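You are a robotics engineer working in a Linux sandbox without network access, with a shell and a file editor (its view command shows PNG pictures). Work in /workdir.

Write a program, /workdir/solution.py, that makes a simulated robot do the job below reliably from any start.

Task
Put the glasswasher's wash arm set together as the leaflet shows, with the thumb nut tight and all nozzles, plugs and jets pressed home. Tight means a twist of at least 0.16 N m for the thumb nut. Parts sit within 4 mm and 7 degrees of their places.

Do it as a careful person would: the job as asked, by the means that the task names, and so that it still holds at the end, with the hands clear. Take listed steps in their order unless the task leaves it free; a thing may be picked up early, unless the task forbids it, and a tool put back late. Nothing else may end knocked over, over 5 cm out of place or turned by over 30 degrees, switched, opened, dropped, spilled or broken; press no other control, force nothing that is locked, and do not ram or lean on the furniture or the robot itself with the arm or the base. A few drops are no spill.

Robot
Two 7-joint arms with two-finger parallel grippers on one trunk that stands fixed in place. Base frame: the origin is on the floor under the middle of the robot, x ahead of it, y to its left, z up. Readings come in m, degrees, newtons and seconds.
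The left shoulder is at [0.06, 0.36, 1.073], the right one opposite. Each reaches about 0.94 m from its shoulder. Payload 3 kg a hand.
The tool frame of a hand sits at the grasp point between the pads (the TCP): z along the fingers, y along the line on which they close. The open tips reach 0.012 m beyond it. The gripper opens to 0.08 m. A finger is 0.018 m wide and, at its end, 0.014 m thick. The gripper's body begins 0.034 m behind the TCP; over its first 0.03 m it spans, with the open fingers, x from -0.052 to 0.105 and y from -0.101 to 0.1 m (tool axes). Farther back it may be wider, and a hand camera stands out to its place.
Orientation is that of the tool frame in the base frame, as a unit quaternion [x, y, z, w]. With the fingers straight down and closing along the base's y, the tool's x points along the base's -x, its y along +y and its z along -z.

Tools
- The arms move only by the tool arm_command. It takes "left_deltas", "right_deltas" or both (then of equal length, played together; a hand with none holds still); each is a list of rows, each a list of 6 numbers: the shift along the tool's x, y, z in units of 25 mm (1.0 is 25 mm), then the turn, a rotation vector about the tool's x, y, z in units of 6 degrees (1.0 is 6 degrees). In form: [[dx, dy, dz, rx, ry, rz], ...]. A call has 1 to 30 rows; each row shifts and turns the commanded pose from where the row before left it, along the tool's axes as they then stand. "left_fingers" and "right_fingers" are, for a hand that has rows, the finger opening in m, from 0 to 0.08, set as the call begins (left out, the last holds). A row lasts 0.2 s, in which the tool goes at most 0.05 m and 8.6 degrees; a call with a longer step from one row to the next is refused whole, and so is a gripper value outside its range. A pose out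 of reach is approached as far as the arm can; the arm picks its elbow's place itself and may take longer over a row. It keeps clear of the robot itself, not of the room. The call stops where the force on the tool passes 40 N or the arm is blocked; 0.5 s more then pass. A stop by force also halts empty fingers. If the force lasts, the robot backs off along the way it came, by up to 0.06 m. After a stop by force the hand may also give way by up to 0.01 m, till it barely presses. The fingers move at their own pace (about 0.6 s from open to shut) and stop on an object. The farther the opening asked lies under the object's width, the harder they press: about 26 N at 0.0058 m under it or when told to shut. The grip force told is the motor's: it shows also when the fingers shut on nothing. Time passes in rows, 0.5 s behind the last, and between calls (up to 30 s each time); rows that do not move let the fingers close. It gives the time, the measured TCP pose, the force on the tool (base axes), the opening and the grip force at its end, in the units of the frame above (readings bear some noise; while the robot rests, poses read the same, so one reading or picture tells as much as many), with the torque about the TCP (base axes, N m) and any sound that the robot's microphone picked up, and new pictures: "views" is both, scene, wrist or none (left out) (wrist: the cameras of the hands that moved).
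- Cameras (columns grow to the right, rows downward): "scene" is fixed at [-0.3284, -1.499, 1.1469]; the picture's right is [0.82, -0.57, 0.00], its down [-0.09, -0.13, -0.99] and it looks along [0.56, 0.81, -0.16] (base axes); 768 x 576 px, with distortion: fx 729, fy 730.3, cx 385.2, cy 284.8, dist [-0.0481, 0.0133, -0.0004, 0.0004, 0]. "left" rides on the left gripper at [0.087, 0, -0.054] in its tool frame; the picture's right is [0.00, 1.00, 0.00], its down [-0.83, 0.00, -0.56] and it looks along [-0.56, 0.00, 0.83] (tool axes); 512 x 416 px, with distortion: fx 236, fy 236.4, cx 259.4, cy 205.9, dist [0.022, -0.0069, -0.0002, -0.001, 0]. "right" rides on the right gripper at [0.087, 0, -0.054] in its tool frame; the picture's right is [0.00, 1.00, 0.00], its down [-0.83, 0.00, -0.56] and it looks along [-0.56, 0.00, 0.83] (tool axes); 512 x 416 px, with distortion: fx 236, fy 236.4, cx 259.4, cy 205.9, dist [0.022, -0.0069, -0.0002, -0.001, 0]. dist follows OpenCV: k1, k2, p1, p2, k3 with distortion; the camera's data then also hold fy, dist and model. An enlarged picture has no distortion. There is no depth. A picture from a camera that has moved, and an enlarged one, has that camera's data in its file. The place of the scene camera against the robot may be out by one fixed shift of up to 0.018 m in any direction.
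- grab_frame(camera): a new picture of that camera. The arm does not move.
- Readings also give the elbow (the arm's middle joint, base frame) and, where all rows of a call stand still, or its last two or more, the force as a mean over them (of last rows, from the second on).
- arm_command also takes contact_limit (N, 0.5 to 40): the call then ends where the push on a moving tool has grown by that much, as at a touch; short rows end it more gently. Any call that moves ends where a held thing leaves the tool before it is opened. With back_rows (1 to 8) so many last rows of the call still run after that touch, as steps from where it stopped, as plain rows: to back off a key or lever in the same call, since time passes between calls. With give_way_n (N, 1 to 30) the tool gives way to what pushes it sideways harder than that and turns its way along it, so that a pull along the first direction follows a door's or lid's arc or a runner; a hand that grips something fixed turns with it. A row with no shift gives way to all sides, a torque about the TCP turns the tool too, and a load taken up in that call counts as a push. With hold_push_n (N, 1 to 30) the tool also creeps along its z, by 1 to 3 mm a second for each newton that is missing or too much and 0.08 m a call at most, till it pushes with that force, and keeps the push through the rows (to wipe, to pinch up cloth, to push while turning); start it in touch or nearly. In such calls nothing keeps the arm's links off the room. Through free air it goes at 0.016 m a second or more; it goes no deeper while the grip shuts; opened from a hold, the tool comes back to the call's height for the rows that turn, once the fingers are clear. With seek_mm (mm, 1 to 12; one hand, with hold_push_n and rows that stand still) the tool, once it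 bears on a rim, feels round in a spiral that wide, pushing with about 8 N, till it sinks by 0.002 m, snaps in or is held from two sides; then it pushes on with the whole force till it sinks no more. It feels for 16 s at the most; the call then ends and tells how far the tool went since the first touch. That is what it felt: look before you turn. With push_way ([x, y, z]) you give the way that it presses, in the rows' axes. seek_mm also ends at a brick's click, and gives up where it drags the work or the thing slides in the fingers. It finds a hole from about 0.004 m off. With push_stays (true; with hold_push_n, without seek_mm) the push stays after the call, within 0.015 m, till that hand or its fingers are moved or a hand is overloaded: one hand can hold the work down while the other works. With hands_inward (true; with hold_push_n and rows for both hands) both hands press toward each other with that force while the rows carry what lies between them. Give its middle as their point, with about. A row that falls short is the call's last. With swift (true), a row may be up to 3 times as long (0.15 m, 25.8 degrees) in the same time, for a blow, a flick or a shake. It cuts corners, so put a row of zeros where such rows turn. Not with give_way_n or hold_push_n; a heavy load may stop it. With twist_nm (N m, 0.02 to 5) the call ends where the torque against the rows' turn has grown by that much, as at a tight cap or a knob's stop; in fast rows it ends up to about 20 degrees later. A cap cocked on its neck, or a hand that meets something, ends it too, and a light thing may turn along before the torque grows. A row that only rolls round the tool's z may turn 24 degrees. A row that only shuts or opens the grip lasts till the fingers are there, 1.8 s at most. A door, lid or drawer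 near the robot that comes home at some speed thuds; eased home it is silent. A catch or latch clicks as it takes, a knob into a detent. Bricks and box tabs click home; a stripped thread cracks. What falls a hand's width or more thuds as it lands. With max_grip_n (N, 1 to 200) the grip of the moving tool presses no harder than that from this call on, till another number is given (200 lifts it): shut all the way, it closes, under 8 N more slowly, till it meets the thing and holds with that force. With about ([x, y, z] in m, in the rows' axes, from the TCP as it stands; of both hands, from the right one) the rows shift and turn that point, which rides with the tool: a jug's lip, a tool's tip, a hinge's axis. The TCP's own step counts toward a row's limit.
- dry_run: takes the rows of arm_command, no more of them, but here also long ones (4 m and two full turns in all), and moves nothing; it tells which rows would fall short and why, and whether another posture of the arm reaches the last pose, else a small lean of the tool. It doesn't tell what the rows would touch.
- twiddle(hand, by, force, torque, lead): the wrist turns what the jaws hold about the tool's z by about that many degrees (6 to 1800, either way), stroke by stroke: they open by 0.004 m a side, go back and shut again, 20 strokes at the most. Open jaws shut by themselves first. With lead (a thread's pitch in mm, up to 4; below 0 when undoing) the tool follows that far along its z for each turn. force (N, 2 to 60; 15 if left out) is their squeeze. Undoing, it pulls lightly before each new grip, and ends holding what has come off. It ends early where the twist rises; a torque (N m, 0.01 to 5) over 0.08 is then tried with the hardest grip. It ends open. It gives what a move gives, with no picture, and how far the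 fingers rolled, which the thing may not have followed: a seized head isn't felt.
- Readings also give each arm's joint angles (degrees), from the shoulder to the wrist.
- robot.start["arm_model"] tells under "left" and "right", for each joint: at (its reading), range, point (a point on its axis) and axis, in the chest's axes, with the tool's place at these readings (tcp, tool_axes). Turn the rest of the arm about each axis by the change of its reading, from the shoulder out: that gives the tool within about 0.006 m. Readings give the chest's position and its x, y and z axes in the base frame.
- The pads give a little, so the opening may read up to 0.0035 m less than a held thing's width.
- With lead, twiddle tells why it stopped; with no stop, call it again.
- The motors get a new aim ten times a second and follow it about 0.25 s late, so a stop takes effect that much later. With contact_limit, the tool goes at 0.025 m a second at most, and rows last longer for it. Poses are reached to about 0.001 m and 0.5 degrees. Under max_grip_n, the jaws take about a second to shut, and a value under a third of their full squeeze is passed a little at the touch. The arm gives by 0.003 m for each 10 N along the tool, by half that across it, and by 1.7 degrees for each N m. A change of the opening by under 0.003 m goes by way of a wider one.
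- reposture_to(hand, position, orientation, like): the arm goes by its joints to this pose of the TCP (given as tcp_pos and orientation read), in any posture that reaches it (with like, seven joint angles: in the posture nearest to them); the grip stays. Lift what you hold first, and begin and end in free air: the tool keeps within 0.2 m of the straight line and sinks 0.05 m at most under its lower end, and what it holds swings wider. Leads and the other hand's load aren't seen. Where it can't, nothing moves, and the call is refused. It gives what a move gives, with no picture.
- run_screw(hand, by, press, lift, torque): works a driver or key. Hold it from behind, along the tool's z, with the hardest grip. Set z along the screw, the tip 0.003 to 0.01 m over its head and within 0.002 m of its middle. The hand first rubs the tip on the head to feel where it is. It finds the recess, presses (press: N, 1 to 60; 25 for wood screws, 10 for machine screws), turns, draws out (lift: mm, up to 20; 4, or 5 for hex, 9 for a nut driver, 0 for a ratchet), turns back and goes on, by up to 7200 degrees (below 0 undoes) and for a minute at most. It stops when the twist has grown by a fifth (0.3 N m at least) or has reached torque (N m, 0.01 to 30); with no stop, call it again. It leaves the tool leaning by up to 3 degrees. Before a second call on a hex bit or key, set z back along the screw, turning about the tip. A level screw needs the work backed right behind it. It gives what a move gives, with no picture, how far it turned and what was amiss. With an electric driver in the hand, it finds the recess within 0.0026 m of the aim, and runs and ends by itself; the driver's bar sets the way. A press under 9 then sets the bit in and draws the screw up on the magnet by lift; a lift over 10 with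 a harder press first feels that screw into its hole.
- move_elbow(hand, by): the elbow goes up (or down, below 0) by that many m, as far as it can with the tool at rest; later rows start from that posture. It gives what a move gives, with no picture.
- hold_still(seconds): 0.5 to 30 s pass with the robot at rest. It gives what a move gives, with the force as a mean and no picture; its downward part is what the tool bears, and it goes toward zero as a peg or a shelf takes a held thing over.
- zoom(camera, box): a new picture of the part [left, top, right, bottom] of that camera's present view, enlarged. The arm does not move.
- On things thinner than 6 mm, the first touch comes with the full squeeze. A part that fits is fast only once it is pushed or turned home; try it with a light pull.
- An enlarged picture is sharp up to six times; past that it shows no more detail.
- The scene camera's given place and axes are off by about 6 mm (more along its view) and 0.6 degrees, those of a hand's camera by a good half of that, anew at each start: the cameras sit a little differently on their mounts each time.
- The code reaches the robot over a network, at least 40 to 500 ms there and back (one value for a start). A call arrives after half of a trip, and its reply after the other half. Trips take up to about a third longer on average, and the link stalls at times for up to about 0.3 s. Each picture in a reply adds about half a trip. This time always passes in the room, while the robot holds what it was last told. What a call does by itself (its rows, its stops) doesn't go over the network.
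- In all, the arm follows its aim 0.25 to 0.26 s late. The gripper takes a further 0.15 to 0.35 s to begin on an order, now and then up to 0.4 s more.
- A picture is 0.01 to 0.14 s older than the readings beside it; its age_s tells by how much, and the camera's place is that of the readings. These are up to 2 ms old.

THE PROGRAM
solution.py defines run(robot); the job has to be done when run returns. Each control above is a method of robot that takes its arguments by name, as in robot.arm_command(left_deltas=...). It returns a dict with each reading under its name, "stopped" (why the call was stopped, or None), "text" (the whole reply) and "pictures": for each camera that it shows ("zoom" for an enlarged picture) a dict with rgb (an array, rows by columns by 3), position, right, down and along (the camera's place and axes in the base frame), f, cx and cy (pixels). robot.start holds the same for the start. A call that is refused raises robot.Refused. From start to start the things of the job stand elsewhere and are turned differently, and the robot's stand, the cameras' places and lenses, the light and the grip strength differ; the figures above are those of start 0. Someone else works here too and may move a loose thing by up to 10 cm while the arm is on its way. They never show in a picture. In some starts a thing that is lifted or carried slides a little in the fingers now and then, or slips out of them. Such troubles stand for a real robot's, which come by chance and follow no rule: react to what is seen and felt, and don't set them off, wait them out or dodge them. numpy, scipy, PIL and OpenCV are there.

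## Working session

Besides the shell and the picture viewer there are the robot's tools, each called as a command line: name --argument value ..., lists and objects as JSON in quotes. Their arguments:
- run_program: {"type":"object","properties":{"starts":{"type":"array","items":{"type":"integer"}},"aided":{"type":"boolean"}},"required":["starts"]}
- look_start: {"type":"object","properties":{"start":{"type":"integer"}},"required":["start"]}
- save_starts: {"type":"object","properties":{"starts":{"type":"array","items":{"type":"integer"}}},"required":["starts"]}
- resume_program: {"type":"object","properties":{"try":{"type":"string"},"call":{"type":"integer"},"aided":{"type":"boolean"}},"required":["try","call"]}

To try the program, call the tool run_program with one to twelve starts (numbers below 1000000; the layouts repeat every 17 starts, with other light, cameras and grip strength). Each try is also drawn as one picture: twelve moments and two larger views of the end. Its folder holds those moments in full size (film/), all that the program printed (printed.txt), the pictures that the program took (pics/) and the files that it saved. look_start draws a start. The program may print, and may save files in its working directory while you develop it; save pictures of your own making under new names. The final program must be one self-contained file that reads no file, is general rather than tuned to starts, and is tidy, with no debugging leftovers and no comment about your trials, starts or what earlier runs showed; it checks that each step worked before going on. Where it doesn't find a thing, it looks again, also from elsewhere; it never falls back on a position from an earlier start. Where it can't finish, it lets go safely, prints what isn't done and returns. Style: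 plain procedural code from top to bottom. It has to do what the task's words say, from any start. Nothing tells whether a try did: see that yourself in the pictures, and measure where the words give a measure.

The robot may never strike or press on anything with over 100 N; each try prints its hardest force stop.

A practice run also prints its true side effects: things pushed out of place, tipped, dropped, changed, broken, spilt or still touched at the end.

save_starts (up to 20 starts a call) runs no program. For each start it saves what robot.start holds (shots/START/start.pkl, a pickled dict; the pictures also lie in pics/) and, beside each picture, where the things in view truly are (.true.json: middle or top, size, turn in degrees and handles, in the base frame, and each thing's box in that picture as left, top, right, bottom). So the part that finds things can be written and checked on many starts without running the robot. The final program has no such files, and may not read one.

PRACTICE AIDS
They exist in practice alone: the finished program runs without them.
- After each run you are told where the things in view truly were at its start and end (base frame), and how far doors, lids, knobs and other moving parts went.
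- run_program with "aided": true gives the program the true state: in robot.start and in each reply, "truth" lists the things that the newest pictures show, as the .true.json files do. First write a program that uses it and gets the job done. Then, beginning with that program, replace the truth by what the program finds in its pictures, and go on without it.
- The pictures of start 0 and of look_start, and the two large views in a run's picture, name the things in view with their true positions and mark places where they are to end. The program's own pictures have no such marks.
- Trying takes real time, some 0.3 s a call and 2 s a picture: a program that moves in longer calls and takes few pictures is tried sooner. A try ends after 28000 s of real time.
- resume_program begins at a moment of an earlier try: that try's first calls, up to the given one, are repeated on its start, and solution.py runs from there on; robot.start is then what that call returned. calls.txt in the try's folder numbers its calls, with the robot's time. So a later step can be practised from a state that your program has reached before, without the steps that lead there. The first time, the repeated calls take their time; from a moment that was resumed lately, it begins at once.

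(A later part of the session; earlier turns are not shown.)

```bash
cd /workdir; cat src/70_plan* 
```

```text
# ---------------------------------------------------------------- choosing how to take and to fit a part

# How high (mm) the fingertips stay above the underside of a part that stands upright.
TIPS = {"strainer": 12, "ring": 1.8, "wash arm": 4, "rinse arm": 3, "nut": 15, "nozzle": 13, "plug": 13, "jet": 12}
# The parts that may be let go above their seat, with a cost for each metre that they then have to fall.
DROP_COSTS = {"strainer": 250, "ring": 30}
YAWS = range(0, 360, 15)
FLIP = pose(rotation=turn([1, 0, 0], 180))
NUT_START_TURN = 225
SPARE_OPENING = 9 * MM
TIPPING_ROLL = 29


def roll_of(place):
    """How far an arm is rolled about its length."""
    return np.degrees(np.arctan2(place[2, 1], place[2, 2]))


def on_its_side(thing):
    return thing["kind"] in ARMS and abs(roll_of(thing["place"])) > 55


def span(thing, tool):
    """How wide a thing is between the fingers of a hand at this pose."""
    return np.ptp(apply(inverse(tool) @ thing["place"], skin(thing["kind"]))[:, 1])


def pinch(over, rotation, tips):
    """The tool pose with the middle of the pads over this point and the fingertips' lowest corner at this height."""
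    middle = tips + 9 * MM * (abs(rotation[2, 0]) + abs(rotation[2, 2]))
    return pose(np.array([over[0], over[1], middle]) - 3 * MM * rotation[:, 2], rotation)


def flat_arm_grasps(arm):
    """Ways to grip an arm beside its bore, so that the bore is in sight of the camera."""
    ways = []
    for yaw, pitch, aside, rise in itertools.product((0, 180), (0, -12, 10), (0.03, 0.042), (0, 3 * MM)):
        tool = arm["place"] @ pinch(aside * level(yaw), hand_rotation(yaw, pitch), TIPS[arm["kind"]] * MM + rise)
        ways.append((abs(pitch) / 15 + 30 * (aside - 0.03) + 100 * rise, [tool]))
    return ways


def rolled_arm_grasps(arm):
    """Ways to grip an arm that leans on something or lies on its side. The hand may lean along with it."""
    axis, roll = arm["place"][:3, 0], roll_of(arm["place"])
    leans, depths = ((0,), (-3,)) if on_its_side(arm) else ((15, 8, 0), (4, 2, -0.5, -3))
    ways = []
    for lean, depth, aside, yaw in itertools.product(leans, depths, (0, -0.03, 0.03, -0.06, 0.06), (0, 180)):
        frame = pose(middle_of(arm) + aside * axis, turn(axis, lean * np.sign(roll)))
        tool = frame @ pinch(0 * UP, hand_rotation(bearing(axis) + yaw), -depth * MM)
        raised = off_floor(tool, span(arm, tool) + SPARE_OPENING)
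        ways.append((10 * abs(aside) + (depths[0] - depth + distance(raised, tool) / MM) ** 2 / 8, [raised]))
    return ways


def upright_grasps(thing, pitches):
    """Ways to grip a part that stands. A lifted gaze costs more, as the camera then sees the part edge-on."""
    tips = TIPS[thing["kind"]] * MM
    return [((pitch / 22) ** 2 + max(pitch, 0) / 8 + 400 * rise,
             [thing["place"] @ pinch(0 * UP, hand_rotation(yaw, pitch), tips + rise) for yaw in YAWS])
            for rise in (0, 3 * MM) for pitch in pitches]


def upside_down_grasps(thing):
    """Ways to grip a part that stands on its head. Leaning ones allow it to be laid on its side."""
    crown = thing["place"] @ pose(bounds(thing["kind"])[1, 2] * UP) @ FLIP
    return [(100 * tips + 6 * (pitch == 0), [crown @ pinch(0 * UP, hand_rotation(yaw, pitch), tips) for yaw in YAWS])
            for pitch in (-45, 28, 0) for tips in (2 * MM, 5 * MM)]


def leaning_grasps(peg):
    """Ways to grip a lying peg's head with the hand leaning so far that the peg can be turned upright."""
    head = apply(peg["place"], UP * (stem_of(peg["kind"]) + 11 * MM))
    return [(cost, [pinch(head, hand_rotation(bearing(peg["place"][:3, 2]) + yaw, pitch), floor_at(head) + 1.2 * MM)])
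            for cost, yaw, pitch in ((0, 0, -45), (0.5, 180, 27))]


def lying_grasps(thing):
    """Ways to get a lying part out of a tight spot: across it, askew or end to end, and off its middle or high up."""
    kind, axis, middle = thing["kind"], thing["place"][:3, 2], middle_of(thing)
    floor = floor_at(middle)
    leans = ((0, 0), (-20, 0), (0, -10), (0, 10))
    shifts = ((0, 0), (0, -3.5), (0, 3.5), (-4, 0), (4, 0))
    ways = []
    for skew, (pitch, roll), shift, tips in itertools.product((0, 90, -25, 25), leans, shifts, (1.2, 4.5, 8.8)):
        cost = np.hypot(*shift) / 4 + abs(roll) / 10 + (skew != 0) + 12 * (tips * MM / width_of(kind)) ** 3
        for yaw in bearing(axis) + skew + np.array([0, 180]):
            over = middle + 4 * MM * axis * (skew != 90) + turn(UP, yaw)[:, :2] @ shift * MM
            tool = pinch(over, hand_rotation(yaw, pitch, roll), floor + tips * MM)
            ways.append((cost, [off_floor(tool, width_of(kind) + SPARE_OPENING) if roll else tool]))
    return sorted(ways, key=first)


def grasps(thing, direct):
    """Ways to grip a thing, as (cost, tool poses that hold it alike). From a direct one it can be fitted at once."""
    kind, rest = thing["kind"], attitude(thing["place"])
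    if kind in ARMS and abs(roll_of(thing["place"])) < 20:
        return flat_arm_grasps(thing)
    if kind in ARMS:
        return [] if direct else rolled_arm_grasps(thing)
    if rest == "lying":
        return (leaning_grasps(thing) if kind in PEGS else []) + ([] if direct else lying_grasps(thing))
    if rest == "upside down" and kind in (*PEGS, "nut"):
        return [] if direct else upside_down_grasps(thing)
    return upright_grasps(thing, [0] if direct and kind == "nut" else [0, 12, -12, 24, -24, -36, -47])


def open_seats(kind, any_hole):
    """Where the next part of this kind may go, as (cost, what it goes on, pose). Inner holes are filled first."""
    if kind in PEGS:
        holes = [(distance(seat, arm["place"]), arm, seat) for arm, seat in empty_holes(kind)]
        return [(0, arm, seat) for radius, arm, seat in holes if any_hole or radius < holes[0][0] + 0.01]
    hub = things_of("hub")[0]
    height = [z for name, z in STACK if name == kind][len(mounted(kind))]
    seat = shifted(hub["place"], height * MM * UP)
    if kind == "wash arm":
        return [(spread_cost(seat, yaw), hub, pose(seat[:3, 3], turn(UP, yaw))) for yaw in range(0, 180, 15)]
    if kind == "rinse arm":
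        wash = mounted("wash arm")[0]
        return [(0, wash, pose(seat[:3, 3], wash["place"][:3, :3] @ turn(UP, 90)))]
    return [(0, hub, seat)]


def spread_cost(seat, yaw):
    """A cost for having the wash arm at this bearing: its ends should be alike in reach and not hang over loose parts."""
    place = pose(seat[:3, 3], turn(UP, yaw))
    reach = abs(level(yaw) @ unit((seat[:3, 3] - shoulder("right")) * [1, 1, 0]))
    covered = 0
    for thing in bench["things"]:
        if thing["kind"] in (*PEGS, "ring", "nut") and not thing.get("on"):
            x, y = np.abs(apply(inverse(place), thing["place"][:3, 3])[:2])
            covered += min(np.hypot(max(x - 0.146, 0), y), np.hypot(x, max(y - 0.122, 0))) < 0.055
    return 4 * reach ** 2 + 0.4 * covered + crowding(gap(bounds("wash arm")[None], place, bench["leaflet"]), 0.02)


def release_lift(thing, seat):
    """How far above its seat a part must be let go, lest the spindle meet the palm."""
    spindle = skin("spindle") + [*seat[:2, 3], bench["table"]]
    tool, lift = seat @ inverse(thing["in hand"]), 0.0
    while thing["kind"] in DROP_COSTS and gap(HAND_BODY, shifted(tool, lift * UP), spindle) < 3.5 * MM:
        lift += 2 * MM
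    return lift


def view_cost(hand, tool, seat, arm, points):
    """A cost for the view of a hole: it is best along the arm, and nothing should stand in the way."""
    hole, eye = seat[:3, 3] + 0.011 * UP, camera_at(hand, shifted(tool, 0.012 * UP))[:3, 3]
    sight = np.array([[(-1 * MM, -1 * MM, 0.012), (1 * MM, 1 * MM, np.linalg.norm(eye - hole))]])
    above = points[points[:, 2] > hole[2]]
    blocked = gap(sight, pose(hole, turn_between(UP, eye - hole)), above) < 1 * MM
    return 1.5 * (tool[:3, 1] @ arm["place"][:3, 0]) ** 2 + 3 * blocked


def fit_to_mount(thing):
    """Whether a part is held square enough to be brought to its seat."""
    kind, axes = thing["kind"], thing["in hand"][:3, :3]
    if thing.get("askew") or (kind in ARMS and abs(axes[1, 2]) > np.sin(np.radians(5))):
        return False
    return angle_between(axes[:, 2], -UP) < (4 if kind == "nut" else 68 if kind in PEGS else 50)


def best_seat(hand, thing, points, bound=np.inf):
    """The easiest seat for a part held like this, as (cost, what it goes on, the part's pose there)."""
    kind, grip = thing["kind"], inverse(thing["in hand"])
    sideways = angle_between(thing["in hand"][:3, 2], -UP) > 40
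    options = []
    for cost, base, seat in open_seats(kind, sideways) if fit_to_mount(thing) else ():
        lift = 0.013 if kind == "nut" else 3.5 * MM if sideways and kind in PEGS else release_lift(thing, seat)
        if kind in DROP_COSTS:
            cost += DROP_COSTS[kind] * lift
            points = points[np.linalg.norm(points[:, :2] - seat[:2, 3], axis=1) > 8 * MM]
        for spin in (0, 180) if kind in ARMS else YAWS:
            place = seat @ pose(rotation=turn(UP, spin))
            tool = shifted(place @ grip, lift * UP)
            turned = strain(hand, tool @ pose(rotation=turn(UP, NUT_START_TURN))) / 4 if kind == "nut" else 0
            if kind != "nut" or 85 < twist(hand, tool) < 135:
                options.append((cost + turned + strain(hand, tool), cost + turned, base, place, tool))
    best = (np.inf, None, None)
    for least, cost, base, place, tool in sorted(options, key=first):
        if least >= min(best[0], bound):
            break
        cost += effort(hand, tool, width_of(kind) + 6 * MM, points, min(best[0], bound) - cost)
        if kind in PEGS and cost < best[0]:
            cost += view_cost(hand, tool, place, base, points)
        best = min(best, (cost, base, place), key=first)
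    return best


def best_grasp(thing, direct):
    """The easiest grip of a loose thing, as (cost, hand, tool pose). A direct one also reckons with fitting it."""
    points = obstacles(but=thing)
    best = (np.inf, None, None)
    for (cost, tools), hand in itertools.product(grasps(thing, direct), HANDS):
        if cost < best[0]:
            more, tool = easiest(hand, tools, span(thing, tools[0]) + SPARE_OPENING, points, best[0] - cost)
            cost += more
            if direct and cost < best[0]:
                held = {**thing, "in hand": inverse(tool) @ thing["place"]}
                cost += best_seat(hand, held, points, best[0] - cost)[0]
            best = min(best, (cost, hand, tool), key=first)
    return best


def best_spin(planner):
    """The planner's best result, and by how many degrees the mounted arms should be turned first to get it."""
    best, chosen = planner(), 0
    best_cost = best[0]
    for wash in mounted("wash arm"):
        home = wash["place"]
        for spin in (25, -25, 50, -50, 80, -80):
            bother = 3 + abs(spin) / 80
            put_at(wash, home @ pose(rotation=turn(UP, spin)))
            if best_cost > bother + 2 and gap(bounds("wash arm")[None], wash["place"], bench["leaflet"]) > 8 * MM:
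                plan = planner()
                if plan[0] + bother < best_cost:
                    best, best_cost, chosen = plan, plan[0] + bother, spin
        put_at(wash, home)
    return best, chosen


def lies_on_table(kind, place):
    return on_table(apply(place, corners_of(bounds(kind)[None])), 0.025).all()


def laying_lean(thing):
    """The hand's pitch and roll for putting its load down, and what will point up (tool frame) once that rests.

    An arm that is held on its side is set down so far rolled that it can be eased over onto its back.
    """
    axes = thing["in hand"][:3, :3]
    if thing["kind"] in ARMS:
        roll = -TIPPING_ROLL * np.sign(axes[1, 2]) * (abs(axes[1, 2]) > 0.82)
        return -wrap(np.degrees(np.arctan2(axes[2, 0], axes[0, 0])), 180), roll, axes[:, 2]
    upright = np.degrees(np.arctan2(-axes[0, 2], -axes[2, 2])) if abs(axes[1, 2]) < 0.7 else 0
    pitch = upright if -52 < upright < 34 or thing["kind"] in DROP_COSTS else upright - 90 * np.sign(upright)
    pitch = np.clip(pitch, -47, 30)
    return pitch, 0, hand_rotation(0, pitch)[2]


def retake_cost(thing, points, bound):
    """A cost for taking up again a part that rests like this."""
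    return min((cost + easiest(hand, tools, width_of(thing["kind"]) + SPARE_OPENING, points, bound)[0]
                for cost, tools in grasps(thing, True) for hand in HANDS), default=0)


def best_resting_place(hand, thing):
    """Where to put a part down so that it can be taken up again to be fitted, as (tool pose, the part's pose)."""
    kind, points, width = thing["kind"], obstacles(), opening(hand) + SPARE_OPENING
    pitch, roll, upward = laying_lean(thing)
    best = (np.inf, None, None)
    for spot_cost, spot in free_spots(tcp(hand)[:3, 3])[:150]:
        if spot_cost + 1.5 > best[0]:
            break
        for yaw in range(0, 360, 30):
            rotation = hand_rotation(yaw, pitch, roll)
            held = rotation @ thing["in hand"][:3, :3]
            tool = off_floor(rested(kind, spot, held) @ inverse(thing["in hand"]), width)
            cost = spot_cost + effort(hand, tool, width, points, best[0] - spot_cost, thing)
            middle = spot + 0.012 * np.sign(roll) * unit(rotation[:, 1] * [1, 1, 0])
            place = rested(kind, middle, turn_between(rotation @ upward, UP) @ held)
            if cost < best[0] and lies_on_table(kind, place):
                cost += retake_cost({"kind": kind, "place": place}, points, best[0] - cost)
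                best = min(best, (cost, tool, place), key=first)
    if best[1] is None:
        raise Trouble(f"there is no room to put the {kind} down")
    return best[1:]
```

```bash
cd /workdir; cat src/80_handle* 
```

```text
# ---------------------------------------------------------------- taking parts up and putting them down

def outline_points(kind, place):
    """The points of a part that a picture of it should take in. Of an arm, that is its middle."""
    return apply(place, corners_of(np.clip(bounds(kind), -0.065, 0.065)[None]))


def held_place(hand):
    return tcp(hand) @ load_of(hand)["in hand"]


def hole_support(kind, place, views):
    return edge_support(dict(SHAPES[kind], lines=[]), place, views)


def examine_turned(thing, view):
    """The pose of a loose part other than an arm, and the support for it."""
    kind, expected, middle = thing["kind"], thing["place"], middle_of(thing)
    starts, spread, blockers = [(0.0, expected)], (6, 6, 0), others_near(thing)
    if kind in PEGS or attitude(expected) != "upright":
        seen = patches(view, kind, [other for other in standing() if other.get("on")])
        patch = min(seen, key=lambda patch: np.linalg.norm(patch["point"] - middle), default=None)
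        if patch is None or np.linalg.norm(patch["point"] - middle) > 0.03:
            lose(thing)
        poses, spread = resting_poses(kind, [patch]), (2, 2, 0)
        starts = [entry for entry in poses if attitude(entry[1]) != "lying"]
        starts += [entry for entry in poses if attitude(entry[1]) == "lying"][:3]
    fits = []
    for agreement, start in starts:
        swivel = 8 * (attitude(start) == "lying")
        place, support = fit(SHAPES[kind], start, [view], spread, (0, 0, swivel), blockers=blockers)
        fits.append((support + agreement + 0.08 * (start[:3, 2] @ expected[:3, 2]), place, support))
    _, place, support = max(fits, key=first)
    leaning, better = fit(SHAPES[kind], place, [view], (2, 2, 3), (11, 11, 0), blockers=blockers)
    return (leaning, better) if better > support + 0.12 else (place, support)


def examine(thing, views):
    """Finds how a loose thing really rests, from close views. Tells whether that is much as expected."""
    kind, expected = thing["kind"], thing["place"]
    if kind in ARMS:
        spreads = ((2, 1.5, 1), 1.5) if thing.get("inspected") else (6, (8, 2.5, 2.5))
        axes = turn(UP, bearing(expected[:3, 0]))
        place, support = fit(SHAPES[kind], expected, views, *spreads, axes, others_near(thing))
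        seen = support > 0.55 and (on_its_side(thing) or hole_support(kind, place, views) > 0.3)
    else:
        place, support = examine_turned(thing, views[0])
        seen = support > 0.4
    if not seen or (support < 0.7 and colour_match(kind, place, views[0]) < 0.8):
        lose(thing)
    thing["place"] = place
    return distance(place, expected) < 8 * MM and angle_between(place[:3, 2], expected[:3, 2]) < 15


def fit_side(arm, views):
    """How sure it is that views from the side show a rolled arm, and its pose. Only its upper face has blind holes."""
    kind, middle = arm["kind"], middle_of(arm)
    bar, holes = dict(SHAPES[kind], rims=[]), dict(SHAPES[kind], lines=[], rims=SHAPES[kind]["rims"][1:])
    flat = rolled(kind, arm["place"], -roll_of(arm["place"]))
    fits = []
    for roll, aside in itertools.product((90, 35, -35), (0, -0.013, 0.013)):
        start = rested(kind, middle + aside * flat[:3, 1], rolled(kind, flat, roll)[:3, :3])
        place, support = fit(bar, start, views, (7, 7, 3), (8, 2, 2), flat[:3, :3])
        for flip in (0, 180) if roll == 90 else (0,):
            placed, seen = fit(holes, rolled(kind, place, flip), views, (16, 0.7, 0.7), 0, flat[:3, :3])
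            fits.append((support + (seen - 0.45) * (seen > 0), placed))
    return max(fits, key=first)


def inspect_side(arm):
    """Looks across an arm that lies on its side, to see which way its holes face."""
    kind, middle, points = arm["kind"], middle_of(arm), obstacles()
    views = []
    for side in (-90, 90):
        tools = [pose(middle + 0.09 * UP, hand_rotation(bearing(arm["place"][:3, 0]) + side + skew, pitch))
                 for pitch in (0, 15, -15) for skew in (0, -20, 20)]
        cost, tool, hand = min(((*easiest(hand, tools, 0.08, points), hand) for hand in HANDS), key=first)
        if np.isfinite(cost):
            travel(hand, tool, 0.08)
            views.append(look(hand, apply(arm["place"], [[-0.11, 0, 0], [0.11, 0, 0]])))
    if not views:
        raise Trouble(f"the {kind} is out of reach")
    sure, arm["place"] = fit_side(arm, views)
    arm["inspected"] = True
    if sure < 0.8:
        lose(arm)


def descend(hand, tool):
    """Lowers the open fingers round a thing."""
    ease_down(hand, tool, (30, 24))
    for pace, limit in ((6, 5), (2, 4)):
        move(hand, tool, pace=pace * MM, rest=1, contact_limit=limit)
        if tcp(hand)[2, 3] < tool[2, 3] + 3.5 * MM:
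            return
    fail_at(hand, tool, "the fingers met something on their way down")


def clamped(thing, tool):
    """Where the flat pads bring a thing as they shut: midway between them, with its axis along them."""
    across, middle = tool[:3, 1], middle_of(thing)
    axis = thing["place"][:3, 0 if thing["kind"] in ARMS else 2]
    squared = turn_between(axis, axis - across * (axis @ across) * (abs(axis @ across) < 0.6))
    return pose(middle + across * ((tool[:3, 3] - middle) @ across), squared) @ shifted(thing["place"], -middle)


def take(hand, thing, tool):
    """Looks at a thing from above the planned grip, and takes it up if it rests as expected."""
    kind, was = thing["kind"], thing["place"]
    travel(hand, shifted(tool, 0.055 * UP), span(thing, tool) + SPARE_OPENING)
    views = [look(hand, outline_points(kind, was), 0.018)]
    if not examine(thing, views):
        return
    planned = shifted(tool, (thing["place"] - was)[:3, 3])
    options = [option for _, tools in grasps(thing, False) for option in tools]
    tool = min(options, key=lambda option: np.linalg.norm((option - planned)[:3] * [1, 1, 1, 20]))
    cramped = np.isinf(effort(hand, tool, span(thing, tool) + SPARE_OPENING, obstacles(but=thing)))
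    if cramped and distance(thing["place"], was) > 3 * MM:
        return
    descend(hand, tool)
    if kind in ARMS:
        examine(thing, views + [look(hand, outline_points(kind, thing["place"]))])
    grip = set_fingers(hand, 0)
    view = look(hand, outline_points(kind, thing["place"]), 6 * MM)
    spreads = ((0.7, 1, 0.7), (10, 0.7, 1.5)) if kind in ARMS else ((1.5, 0.8, 0.4), 2)
    axes = turn(UP, bearing(view["tool"][:3, 1]) - 90)
    place, support = fit(SHAPES[kind], clamped(thing, view["tool"]), [view], *spreads, axes)
    if not 0.7 * min(span(thing, tool), width_of(kind)) < grip < span(thing, tool) + 3 * MM:
        let_go(hand)
        forget(thing)
        fail_at(hand, tool, f"the fingers did not get hold of the {kind}")
    thing.update({"held": hand, "grip": grip, "in hand": inverse(view["tool"]) @ place, "support": support})
    lift_hand(hand, 0.035 if place[2, 3] < bench["table"] + 0.03 else 0.07)
    check_hold(hand)


def look_with_load(hand, points, margin=8 * MM):
    """A view of the hand's load and these points. Notes it if the load has slid in the fingers."""
    check_hold(hand)
    thing = load_of(hand)
    view = look(hand, np.vstack([outline_points(thing["kind"], held_place(hand)), points]), margin)
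    shape, start = view["in front"].pop()
    place, support = fit(shape, start, [view], 0.4, (0.3, 0.7, 0.3), view["tool"][:3, :3])
    if support < thing["support"] - 0.1:
        slid, better = fit(shape, start, [view], (6, 0.5, 8), (3, 20, 1), view["tool"][:3, :3])
        if better > support + 0.1:
            place, thing["support"] = slid, better
    thing["in hand"] = inverse(view["tool"]) @ place
    view["in front"].append((shape, place))
    return view


def let_go(hand, lift=0.06):
    """Opens the fingers a little and lifts the hand."""
    move(hand, rig["aim"][hand], rest=1, fingers=opening(hand) + SPARE_OPENING)
    if load_of(hand):
        load_of(hand)["held"] = None
    lift_hand(hand, lift)


def ease_over(hand):
    """Lets an arm that stands tilted on its edge sink onto its back between the loosened fingers."""
    away = -unit(held_place(hand)[:3, 2] * [1, 1, 0])
    set_fingers(hand, opening(hand) + 6 * MM)
    move(hand, shifted(rig["aim"][hand], 8 * MM * away + 1 * MM * UP), pace=1 * MM, rest=1, contact_limit=6)
    move(hand, shifted(rig["aim"][hand], 10 * MM * away + 8 * MM * UP), pace=2 * MM, fingers=0.03, contact_limit=6)


def put_down(hand):
    """Puts the hand's load on a free spot, turned as near as may be to the way it is wanted."""
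    check_hold(hand)
    thing = load_of(hand)
    tool, place = best_resting_place(hand, thing)
    travel(hand, shifted(tool, 0.04 * UP))
    move(hand, shifted(tool, 8 * MM * UP), pace=8 * MM, contact_limit=6)
    move(hand, shifted(tool, -2 * MM * UP), pace=1 * MM, rest=1, contact_limit=2.5)
    if laying_lean(thing)[1]:
        ease_over(hand)
    thing.update(place=place, moves=thing.get("moves", 0) + 1, askew=False, inspected=False)
    let_go(hand)


def withdraw():
    """Lifts the hands clear and puts down what they hold. A load that is held fast is left where it is."""
    for hand in HANDS:
        thing = load_of(hand)
        low = tcp(hand)[2, 3] < bench["table"] + 0.15
        if low and "force" in str(lift_hand(hand, 0.05, contact_limit=12)) and thing:
            let_go(hand)
            forget(thing)
    for hand in filter(load_of, HANDS):
        put_down(hand)


def track_arm(hand, arm, point):
    """Looks at a mounted arm round this point, notes how far it has turned and returns its pose."""
    view = look_with_load(hand, [point], 0.04) if load_of(hand) else look(hand, [point], 0.045)
    return follow_arm(arm, view, 12, 2)


def spin_arms(degrees):
    """Turns the mounted arms on the spindle, with one of them loose between the open fingers."""
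    wash, points = mounted("wash arm")[0], obstacles()
    home = wash["place"]
    shares = np.linspace(0, 1, int(abs(degrees) / 5) + 2)
    spins = [home @ pose(rotation=turn(UP, share * degrees)) @ inverse(home) for share in shares]
    best = (np.inf, None, None, None)
    free_hands = [hand for hand in HANDS if not load_of(hand)]
    for arm, hand in itertools.product([wash, *mounted("rinse arm")], free_hands):
        radius, tips = (0.113, 0.005) if arm is wash else (0.083, 0.004)
        for end, facing, pitch in itertools.product((0, 180), (0, 180), (0, 15, -15)):
            tools = [spin @ arm["place"] @ pinch(radius * level(end), hand_rotation(facing, pitch), tips) for spin in spins]
            cost = abs(pitch) / 15 + max(strain(hand, tool) for tool in tools)
            cost += effort(hand, tools[0], width_of(arm["kind"]) + SPARE_OPENING, points, best[0] - cost)
            best = min(best, (cost, hand, arm, tools), key=first)
    cost, hand, arm, tools = best
    if not np.isfinite(cost):
        raise Trouble("the arms cannot be turned")
    travel(hand, shifted(tools[0], 0.05 * UP), width_of(arm["kind"]) + SPARE_OPENING)
    track_arm(hand, arm, tools[0][:3, 3])
    tools = [wash["place"] @ inverse(home) @ tool for tool in tools]
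    descend(hand, tools[0])
    set_fingers(hand, width_of(arm["kind"]) + 3 * MM)
    stopped = move(hand, *tools[1:], rest=3)
    let_go(hand)
    if stopped:
        fail_at(hand, tools[0], "the hand was stopped while turning the arms")
    put_at(wash, wash["place"] @ pose(rotation=turn(UP, degrees)))
    track_arm(hand, arm, tools[-1][:3, 3])
```

```bash
cd /workdir; cat src/85_mount* 
```

```text
# ---------------------------------------------------------------- putting parts on the spindle

def tool_for(thing, place, lift=0.0):
    """The tool pose that holds the load this far above a place."""
    return shifted(place, lift * UP) @ inverse(thing["in hand"])


def sees_hub(hand):
    """Whether the hand's camera plainly shows the hub where it should be."""
    hub = things_of("hub")[0]
    view = look(hand, apply(hub["place"], circle(0.075, 0.012)), 6 * MM)
    return fit(SHAPES["hub"], hub["place"], [view], (3, 3, 0), 0, blockers=others_near(hub))[1] > 0.47


def sight_spindle(hand, base, seat):
    """Looks at the hand's load and the spindle together. Returns the load's seat as that picture has it."""
    hub = things_of("hub")[0]
    in_saddle = base["kind"] == "wash arm"
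    spindle = apply(hub["place"], [0.06 * UP, SPINDLE_TOP * UP])
    view = look_with_load(hand, spindle, 0.03 if in_saddle else 8 * MM)
    start = pose([*seat[:2, 3], hub["place"][2, 3]])
    place, support = fit(SHAPES["spindle"], start, [view], (5, 5, 0), 0, blockers=others_near(hub))
    if support < 0.4 or distance(place, hub["place"]) > 5 * MM:
        raise Trouble("the hub is not where it was")
    yaw = bearing(base["place"][:3, 0])
    spun = bearing(follow_arm(base, view, 12, 2)[:3, 0]) - yaw if in_saddle else 0
    return pose([*place[:2, 3], seat[2, 3]], turn(UP, spun) @ seat[:3, :3])


def over_spindle(hand, base, seat):
    """Brings the hand's load just above the spindle's tip. Returns its seat as the camera has it."""
    thing = load_of(hand)
    clear = bench["table"] + SPINDLE_TOP - seat[2, 3]
    hover = tool_for(thing, seat, clear + 0.022)
    hides_spindle = thing["kind"] in ARMS or (thing["kind"] == "strainer" and angle_between(hover[:3, 2], -UP) < 20)
    aside = 0.045 * hides_spindle * hover[:3, 1] * np.sign((shoulder(hand) - hover[:3, 3]) @ hover[:3, 1])
    travel(hand, shifted(hover, aside))
    if not sees_hub(hand):
        measure_hub()
        travel(hand, shifted(hover, aside))
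    seat = sight_spindle(hand, base, seat)
    ease_down(hand, tool_for(thing, seat, clear), (18, 13, 8))
    if hides_spindle:
        look_with_load(hand, [seat[:3, 3] + clear * UP])
    else:
        seat = sight_spindle(hand, base, seat)
    ease_down(hand, tool_for(thing, seat, clear), (3,))
    return seat


def work_past(hand, seat, shoulder_height):
    """Eases the load down past a shoulder of the spindle, twisting it if need be. Returns its seat as that was felt."""
    thing = load_of(hand)
    for offset in (0 * UP, *(1.5 * MM * level(yaw) for yaw in (0, 120, 240))):
        felt, height = shifted(seat, offset), shoulder_height + 6 * MM
        for twist_by in (0, 0, 7):
            heights = np.arange(height, shoulder_height - 4 * MM, -0.6 * MM) - seat[2, 3]
            twists = twist_by * np.sin(np.linspace(0, np.pi * (len(heights) // 4), len(heights)))
            tools = [tool_for(thing, felt @ pose(rotation=turn(UP, a)), z) for z, a in zip(heights, twists)]
            if move(hand, *tools, pace=4 * MM, contact_limit=4):
                felt = pose([*(held_place(hand)[:2, 3] + force(hand)[:2] * 0.12 * MM), seat[2, 3]], seat[:3, :3])
            check_hold(hand)
            height = held_place(hand)[2, 3]
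            if height < shoulder_height - 0.8 * MM:
                return felt
    raise Trouble(f"the {thing['kind']} caught on the spindle")


def slide_down(hand, seat):
    """Lowers the load along the spindle, as far as the hand can go with it."""
    thing = load_of(hand)
    lift = release_lift(thing, seat)
    shoulder_height = bench["table"] + (BOSS_SHOULDER if thing["kind"] == "strainer" else SPINDLE_SHOULDER)
    if seat[2, 3] + lift < shoulder_height - 4 * MM:
        seat = work_past(hand, seat, shoulder_height)
    for _ in range(4):
        goal = tool_for(thing, seat, lift or -0.5 * MM)
        move(hand, goal, pace=3 * MM, rest=1, contact_limit=9)
        check_hold(hand)
        if tcp(hand)[2, 3] < goal[2, 3] + 3 * MM:
            return
        seat = pose([*held_place(hand)[:2, 3], seat[2, 3]], seat[:3, :3])


def height_over_seat(hand, kind, seat):
    """How far above its seat a part sits on the spindle, or None if it is not to be seen there."""
    rises = np.arange(0, bench["table"] + SPINDLE_TOP - seat[2, 3], 6 * MM)
    view = look(hand, [outline_points(kind, shifted(seat, rise * UP)) for rise in rises], 0.012)
    blockers, tilt = others_near({"place": seat}), (2, 2, 8 * (kind in ARMS))
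    fits = []
    for rise in rises:
        fits.append(fit(SHAPES[kind], shifted(seat, rise * UP), [view], (1.5, 1.5, 3), tilt, seat[:3, :3], blockers))
        if fits[0][1] > 0.7:
            break
    place, support = max(fits, key=second)
    return (place - seat)[2, 3] if support > 0.5 else None


def slide_on(hand, base, seat):
    """Puts the strainer, a ring or an arm on the spindle. One that slips on the way may have landed there, too."""
    thing = load_of(hand)
    kind = thing["kind"]
    try:
        aim = over_spindle(hand, base, seat)
        seat = pose(seat[:3, 3], aim[:3, :3])
        slide_down(hand, aim)
    except Trouble:
        if load_of(hand):
            raise
    let_go(hand, 0.07)
    forget(thing)
    rise = height_over_seat(hand, kind, seat)
    if rise is None or rise > 3.5 * MM:
        yaw = bearing(seat[:3, 3] - shoulder(hand)) - 45 * SIDE[hand]
        travel(hand, pose(things_of("hub")[0]["place"][:3, 3] + 0.15 * UP, hand_rotation(yaw)), 0.08)
        rise = height_over_seat(hand, kind, seat)
    if rise is None:
        raise Trouble(f"the {kind} is not on the spindle")
    if rise < 3.5 * MM:
        bench["things"].append({"kind": kind, "place": seat, "on": base, "home": True})
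    else:
        bench["things"].append({"kind": kind, "place": shifted(seat, rise * UP), "askew": True})


def start_nut(hand, base, seat):
    """Sets the thumb nut on the spindle and turns it until its thread has caught."""
    nut = load_of(hand)
    aim = over_spindle(hand, base, seat)
    if not fit_to_mount(nut):
        raise Trouble("the thumb nut has turned in the fingers")
    axis = [float(v) for v in nut["in hand"][:3, 3]]
    move(hand, tool_for(nut, aim, 4 * MM), pace=1.5 * MM, rest=1, contact_limit=3)
    call("arm_command", **{hand + "_deltas": [[0, 0, 0, 0, 0, NUT_START_TURN / 90]] * 15}, hold_push_n=4, about=axis)
    rig["aim"][hand] = tcp(hand)
    height = held_place(hand)[2, 3]
    if height > bench["table"] + SPINDLE_TOP - 3 * MM:
        raise Trouble("the thumb nut did not find the spindle")
    nut.update(on=base, place=pose([*seat[:2, 3], max(height, seat[2, 3])]))
    let_go(hand, 0.03)


def tighten_nut():
    """Runs the thumb nut down until it is tight, and feels whether its top is then as low as it should be."""
    nut, hub = mounted("nut")[0], things_of("hub")[0]
    axis = hub["place"][:3, 3]
    hand = min(HANDS, key=lambda hand: np.linalg.norm(shoulder(hand) - axis))
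    rotation = hand_rotation(bearing(axis - shoulder(hand)) - 45 * SIDE[hand])
    tool = pinch(axis, rotation, nut["place"][2, 3] + 7 * MM)
    travel(hand, shifted(tool, 0.04 * UP), 0.048)
    ease_down(hand, tool, (24, 12, 0))
    if set_fingers(hand, width_of("nut") - 6 * MM) < width_of("nut") - 4 * MM:
        let_go(hand)
        lose(nut)
    for _ in range(6):
        stopped = call("twiddle", hand=hand, by=1500, force=20, torque=0.25, lead=1.25)["stopped"]
        if stopped:
            break
    rig["aim"][hand] = tcp(hand)
    hub["measured"] = False
    lift_hand(hand, 0.04)
    seat = shifted(hub["place"], STACK[-1][1] * MM * UP)
    top = pinch(axis, rotation, seat[2, 3] + bounds("nut")[1, 2])
    move(hand, shifted(top, 0.016 * UP), rest=3, fingers=0)
    rise = feel_height(hand, top, 6 * MM)
    nut["place"] = shifted(seat, rise * UP)
    if "twist" not in str(stopped) or rise > 2.5 * MM:
        raise Trouble("the thumb nut is not tight")
    nut["home"] = True


# ---------------------------------------------------------------- putting pegs into their holes

def peg_over_hole(hand, arm, hole, tilt):
    """Looks at the held peg and the hole. Returns the arm's pose, and the peg's foot and the camera as seen from the hole."""
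    view = look_with_load(hand, [apply(arm["place"], hole)], 0.025)
    place = follow_arm(arm, view, 4, tilt)
    points = [(view["tool"] @ load_of(hand)["in hand"])[:3, 3], view["camera"][:3, 3]]
    return (place, *(apply(inverse(place), points) - hole))


def press_in(hand):
    """Pushes down, harder if need be, until a peg snaps in, and then eases off. Tells whether it did snap."""
    snaps = rig["snaps"]
    for newtons in (12, 17):
        if rig["snaps"] == snaps:
            push_down(hand, newtons)
    push_down(hand, 2)
    return rig["snaps"] > snaps


def peg_height(hand, peg):
    """How far a peg in its hole stands proud of its seat. One that is not in its hole is given up."""
    kind, arm = peg["kind"], peg["on"]
    view = look(hand, outline_points(kind, peg["place"]), 0.03)
    seat = follow_arm(arm, view, 8, 2) @ inverse(arm["place"]) @ peg["place"]
    place, _ = fit(SHAPES[kind], shifted(seat, 2 * MM * UP), [view], (0.5, 0.5, 5), 0, blockers=others_near(peg))
    if colour_match(kind, place, view) < 1:
        lose(peg)
    return (place - seat)[2, 3]


def insert(hand, arm, seat):
    """Sets a peg into its hole and presses it home. After a miss it aims nearer to or farther from the camera."""
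    peg = load_of(hand)
    kind, stem = peg["kind"], stem_of(peg["kind"])
    on_arm = inverse(arm["place"]) @ seat
    hole = on_arm[:3, 3] + stem * UP
    travel(hand, tool_for(peg, seat, stem + 0.035))
    place = track_arm(hand, arm, apply(arm["place"], hole))
    snaps = rig["snaps"]
    for depth in (0, 0, 1.3, -1.3, 2.6, -2.6):
        offset = depth * MM * level(bearing(tcp(hand)[:3, 1]) - 90)
        ease_down(hand, shifted(tool_for(peg, place @ on_arm, stem), offset), (16, 12, 8, 4))
        aim = shifted(peg_over_hole(hand, arm, hole, 1.5)[0] @ on_arm, offset)
        ease_down(hand, tool_for(peg, aim, stem), (2.5,))
        move(hand, tool_for(peg, aim, -8 * MM), pace=1.5 * MM, contact_limit=3)
        push_down(hand, 4)
        _, foot, eye = peg_over_hole(hand, arm, hole, 4)
        miss = np.linalg.norm(foot[:2])
        entered = foot[2] < -1.5 * MM and miss < 3 * MM
        centred = miss < 1.3 * MM and angle_between(eye, UP) < 70
        if rig["snaps"] > snaps or ((entered or centred) and press_in(hand)) or (entered and foot[2] < -4 * MM):
            break
        move(hand, tool_for(peg, aim, stem + 0.02), pace=5 * MM)
        place = track_arm(hand, arm, apply(arm["place"], hole))
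    else:
        fail_at(hand, tool_for(peg, seat), f"the {kind} did not go into its hole")
    let_go(hand, 0.05)
    peg.update(on=arm, place=arm["place"] @ on_arm)
    peg["home"] = peg_height(hand, peg) < 2 * MM and rig["snaps"] > snaps


def press_home(peg):
    """Presses a peg that stands in its hole home with the tips of the shut fingers."""
    def planner():
        crown, points = apply(peg["place"], bounds(peg["kind"])[1, 2] * UP), obstacles(but=peg)
        tools = [pinch(crown, hand_rotation(yaw), crown[2] + 3.5 * MM) for yaw in YAWS]
        return min(((*easiest(hand, tools, 0.0, points), hand) for hand in HANDS), key=first)

    (cost, tool, hand), spin = best_spin(planner)
    if spin:
        spin_arms(spin)
        cost, tool, hand = planner()
    if not np.isfinite(cost):
        raise Trouble(f"a {peg['kind']} is out of reach")
    travel(hand, shifted(tool, 0.045 * UP), 0.0)
    was = peg["place"]
    track_arm(hand, peg["on"], was[:3, 3])
    tool = peg["place"] @ inverse(was) @ tool
    ease_down(hand, tool, (14, 8))
    move(hand, shifted(tool, -0.014 * UP), pace=2 * MM, contact_limit=3)
    snapped = press_in(hand)
    move(hand, shifted(tool, 0.04 * UP), pace=0.012, rest=1)
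    if peg_height(hand, peg) > (3 if snapped else 2) * MM:
        raise Trouble(f"a {peg['kind']} is not pressed home")
    peg["home"] = True


# ---------------------------------------------------------------- the job

def next_part(kind):
    """The loose part to take next: those that stand upright and near the hub come first."""
    if not loose(kind):
        if mounted("wash arm"):
            spin_arms(35)
        raise Trouble(f"no loose {kind} is to be seen")
    hub = things_of("hub")[0]["place"]
    return min(loose(kind), key=lambda thing: distance(thing["place"], hub) + (attitude(thing["place"]) != "upright"))


def fetch(thing):
    """One move toward having a thing in hand: a closer look, turning the arms away or taking it up."""
    if on_its_side(thing) and not thing.get("inspected"):
        return inspect_side(thing)
    for direct in (True, False):
        (cost, hand, tool), spin = best_spin(lambda: best_grasp(thing, direct))
        if cost < (12 + 6 * thing.get("moves", 0) if direct else np.inf):
            return spin_arms(spin) if spin else take(hand, thing, tool)
    raise Trouble(f"the {thing['kind']} cannot be gripped where it is")


def bring(hand):
    """One move toward fitting the hand's load. A part that cannot be fitted as it is held is laid down afresh."""
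    thing = load_of(hand)
    (cost, base, seat), spin = best_spin(lambda: best_seat(hand, thing, obstacles()))
    if not np.isfinite(cost):
        put_down(hand)
    elif spin:
        spin_arms(spin)
    elif thing["kind"] in PEGS:
        insert(hand, base, seat)
    elif thing["kind"] == "nut":
        start_nut(hand, base, seat)
    else:
        slide_on(hand, base, seat)


def finished(kind):
    return [thing for thing in mounted(kind) if thing.get("home")]


def add_part(kind, count):
    """Works on until this many parts of a kind are fitted."""
    for _ in range(16):
        holding = [hand for hand in HANDS if load_of(hand)]
        unfinished = [thing for thing in mounted(kind) if not thing.get("home")]
        if len(finished(kind)) >= count:
            return
        if not any(hub.get("measured") for hub in things_of("hub")):
            measure_hub()
        elif holding:
            bring(holding[0])
        elif not unfinished:
            fetch(next_part(kind))
        elif kind == "nut":
            tighten_nut()
        else:
            press_home(unfinished[0])
    raise Trouble(f"the {kind} could not be brought to its place")


def persist(step, *arguments):
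    """Does a step. After a trouble it empties the hands, looks the bench over and has another go."""
    for attempt in range(7):
        try:
            if attempt:
                withdraw()
                survey()
            return step(*arguments)
        except (Trouble, rig["robot"].Refused) as trouble:
            print(f"Trouble: {trouble}.")
    raise Trouble("too many attempts have failed")


def assemble():
    """Follows the leaflet: the stack on the spindle from the bottom up, then nozzles, plugs and jets."""
    get_ready()
    persist(survey)
    persist(feel_table)
    order = [kind for kind, _ in STACK] + [kind for kind in PEGS for _ in range(COUNTS[kind])]
    for index, kind in enumerate(order):
        persist(add_part, kind, order[:index + 1].count(kind))


def stand_clear():
    """Leaves both hands empty and away from the work. Where no free spot is found, a load is set straight down."""
    try:
        withdraw()
    except (Trouble, rig["robot"].Refused):
        for hand in filter(load_of, HANDS):
            move(hand, shifted(tcp(hand), (bench["table"] - tcp(hand)[2, 3]) * UP), pace=5 * MM, contact_limit=3)
            let_go(hand)
    for hand in HANDS:
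        try:
            park(hand)
        except (Trouble, rig["robot"].Refused) as trouble:
            print(f"Trouble: {trouble}.")


def run(robot):
    rig.update(robot=robot, reading=robot.start, correction={}, lens={}, mount={}, white={}, snaps=0,
               failed={hand: [] for hand in HANDS})
    bench.update(things=[], surveys=0)
    call("hold_still", seconds=0.5)
    rig["aim"] = {hand: tcp(hand) for hand in HANDS}
    try:
        assemble()
        print("The wash arm set is together.")
    except (Trouble, robot.Refused) as trouble:
        left = [f"{count - len(finished(kind))} x {kind}" for kind, count in COUNTS.items()
                if kind != "hub" and len(finished(kind)) < count]
        print(f"Stopped: {trouble}. Not fitted: {', '.join(left)}.")
    if "table" in bench:
        stand_clear()
```

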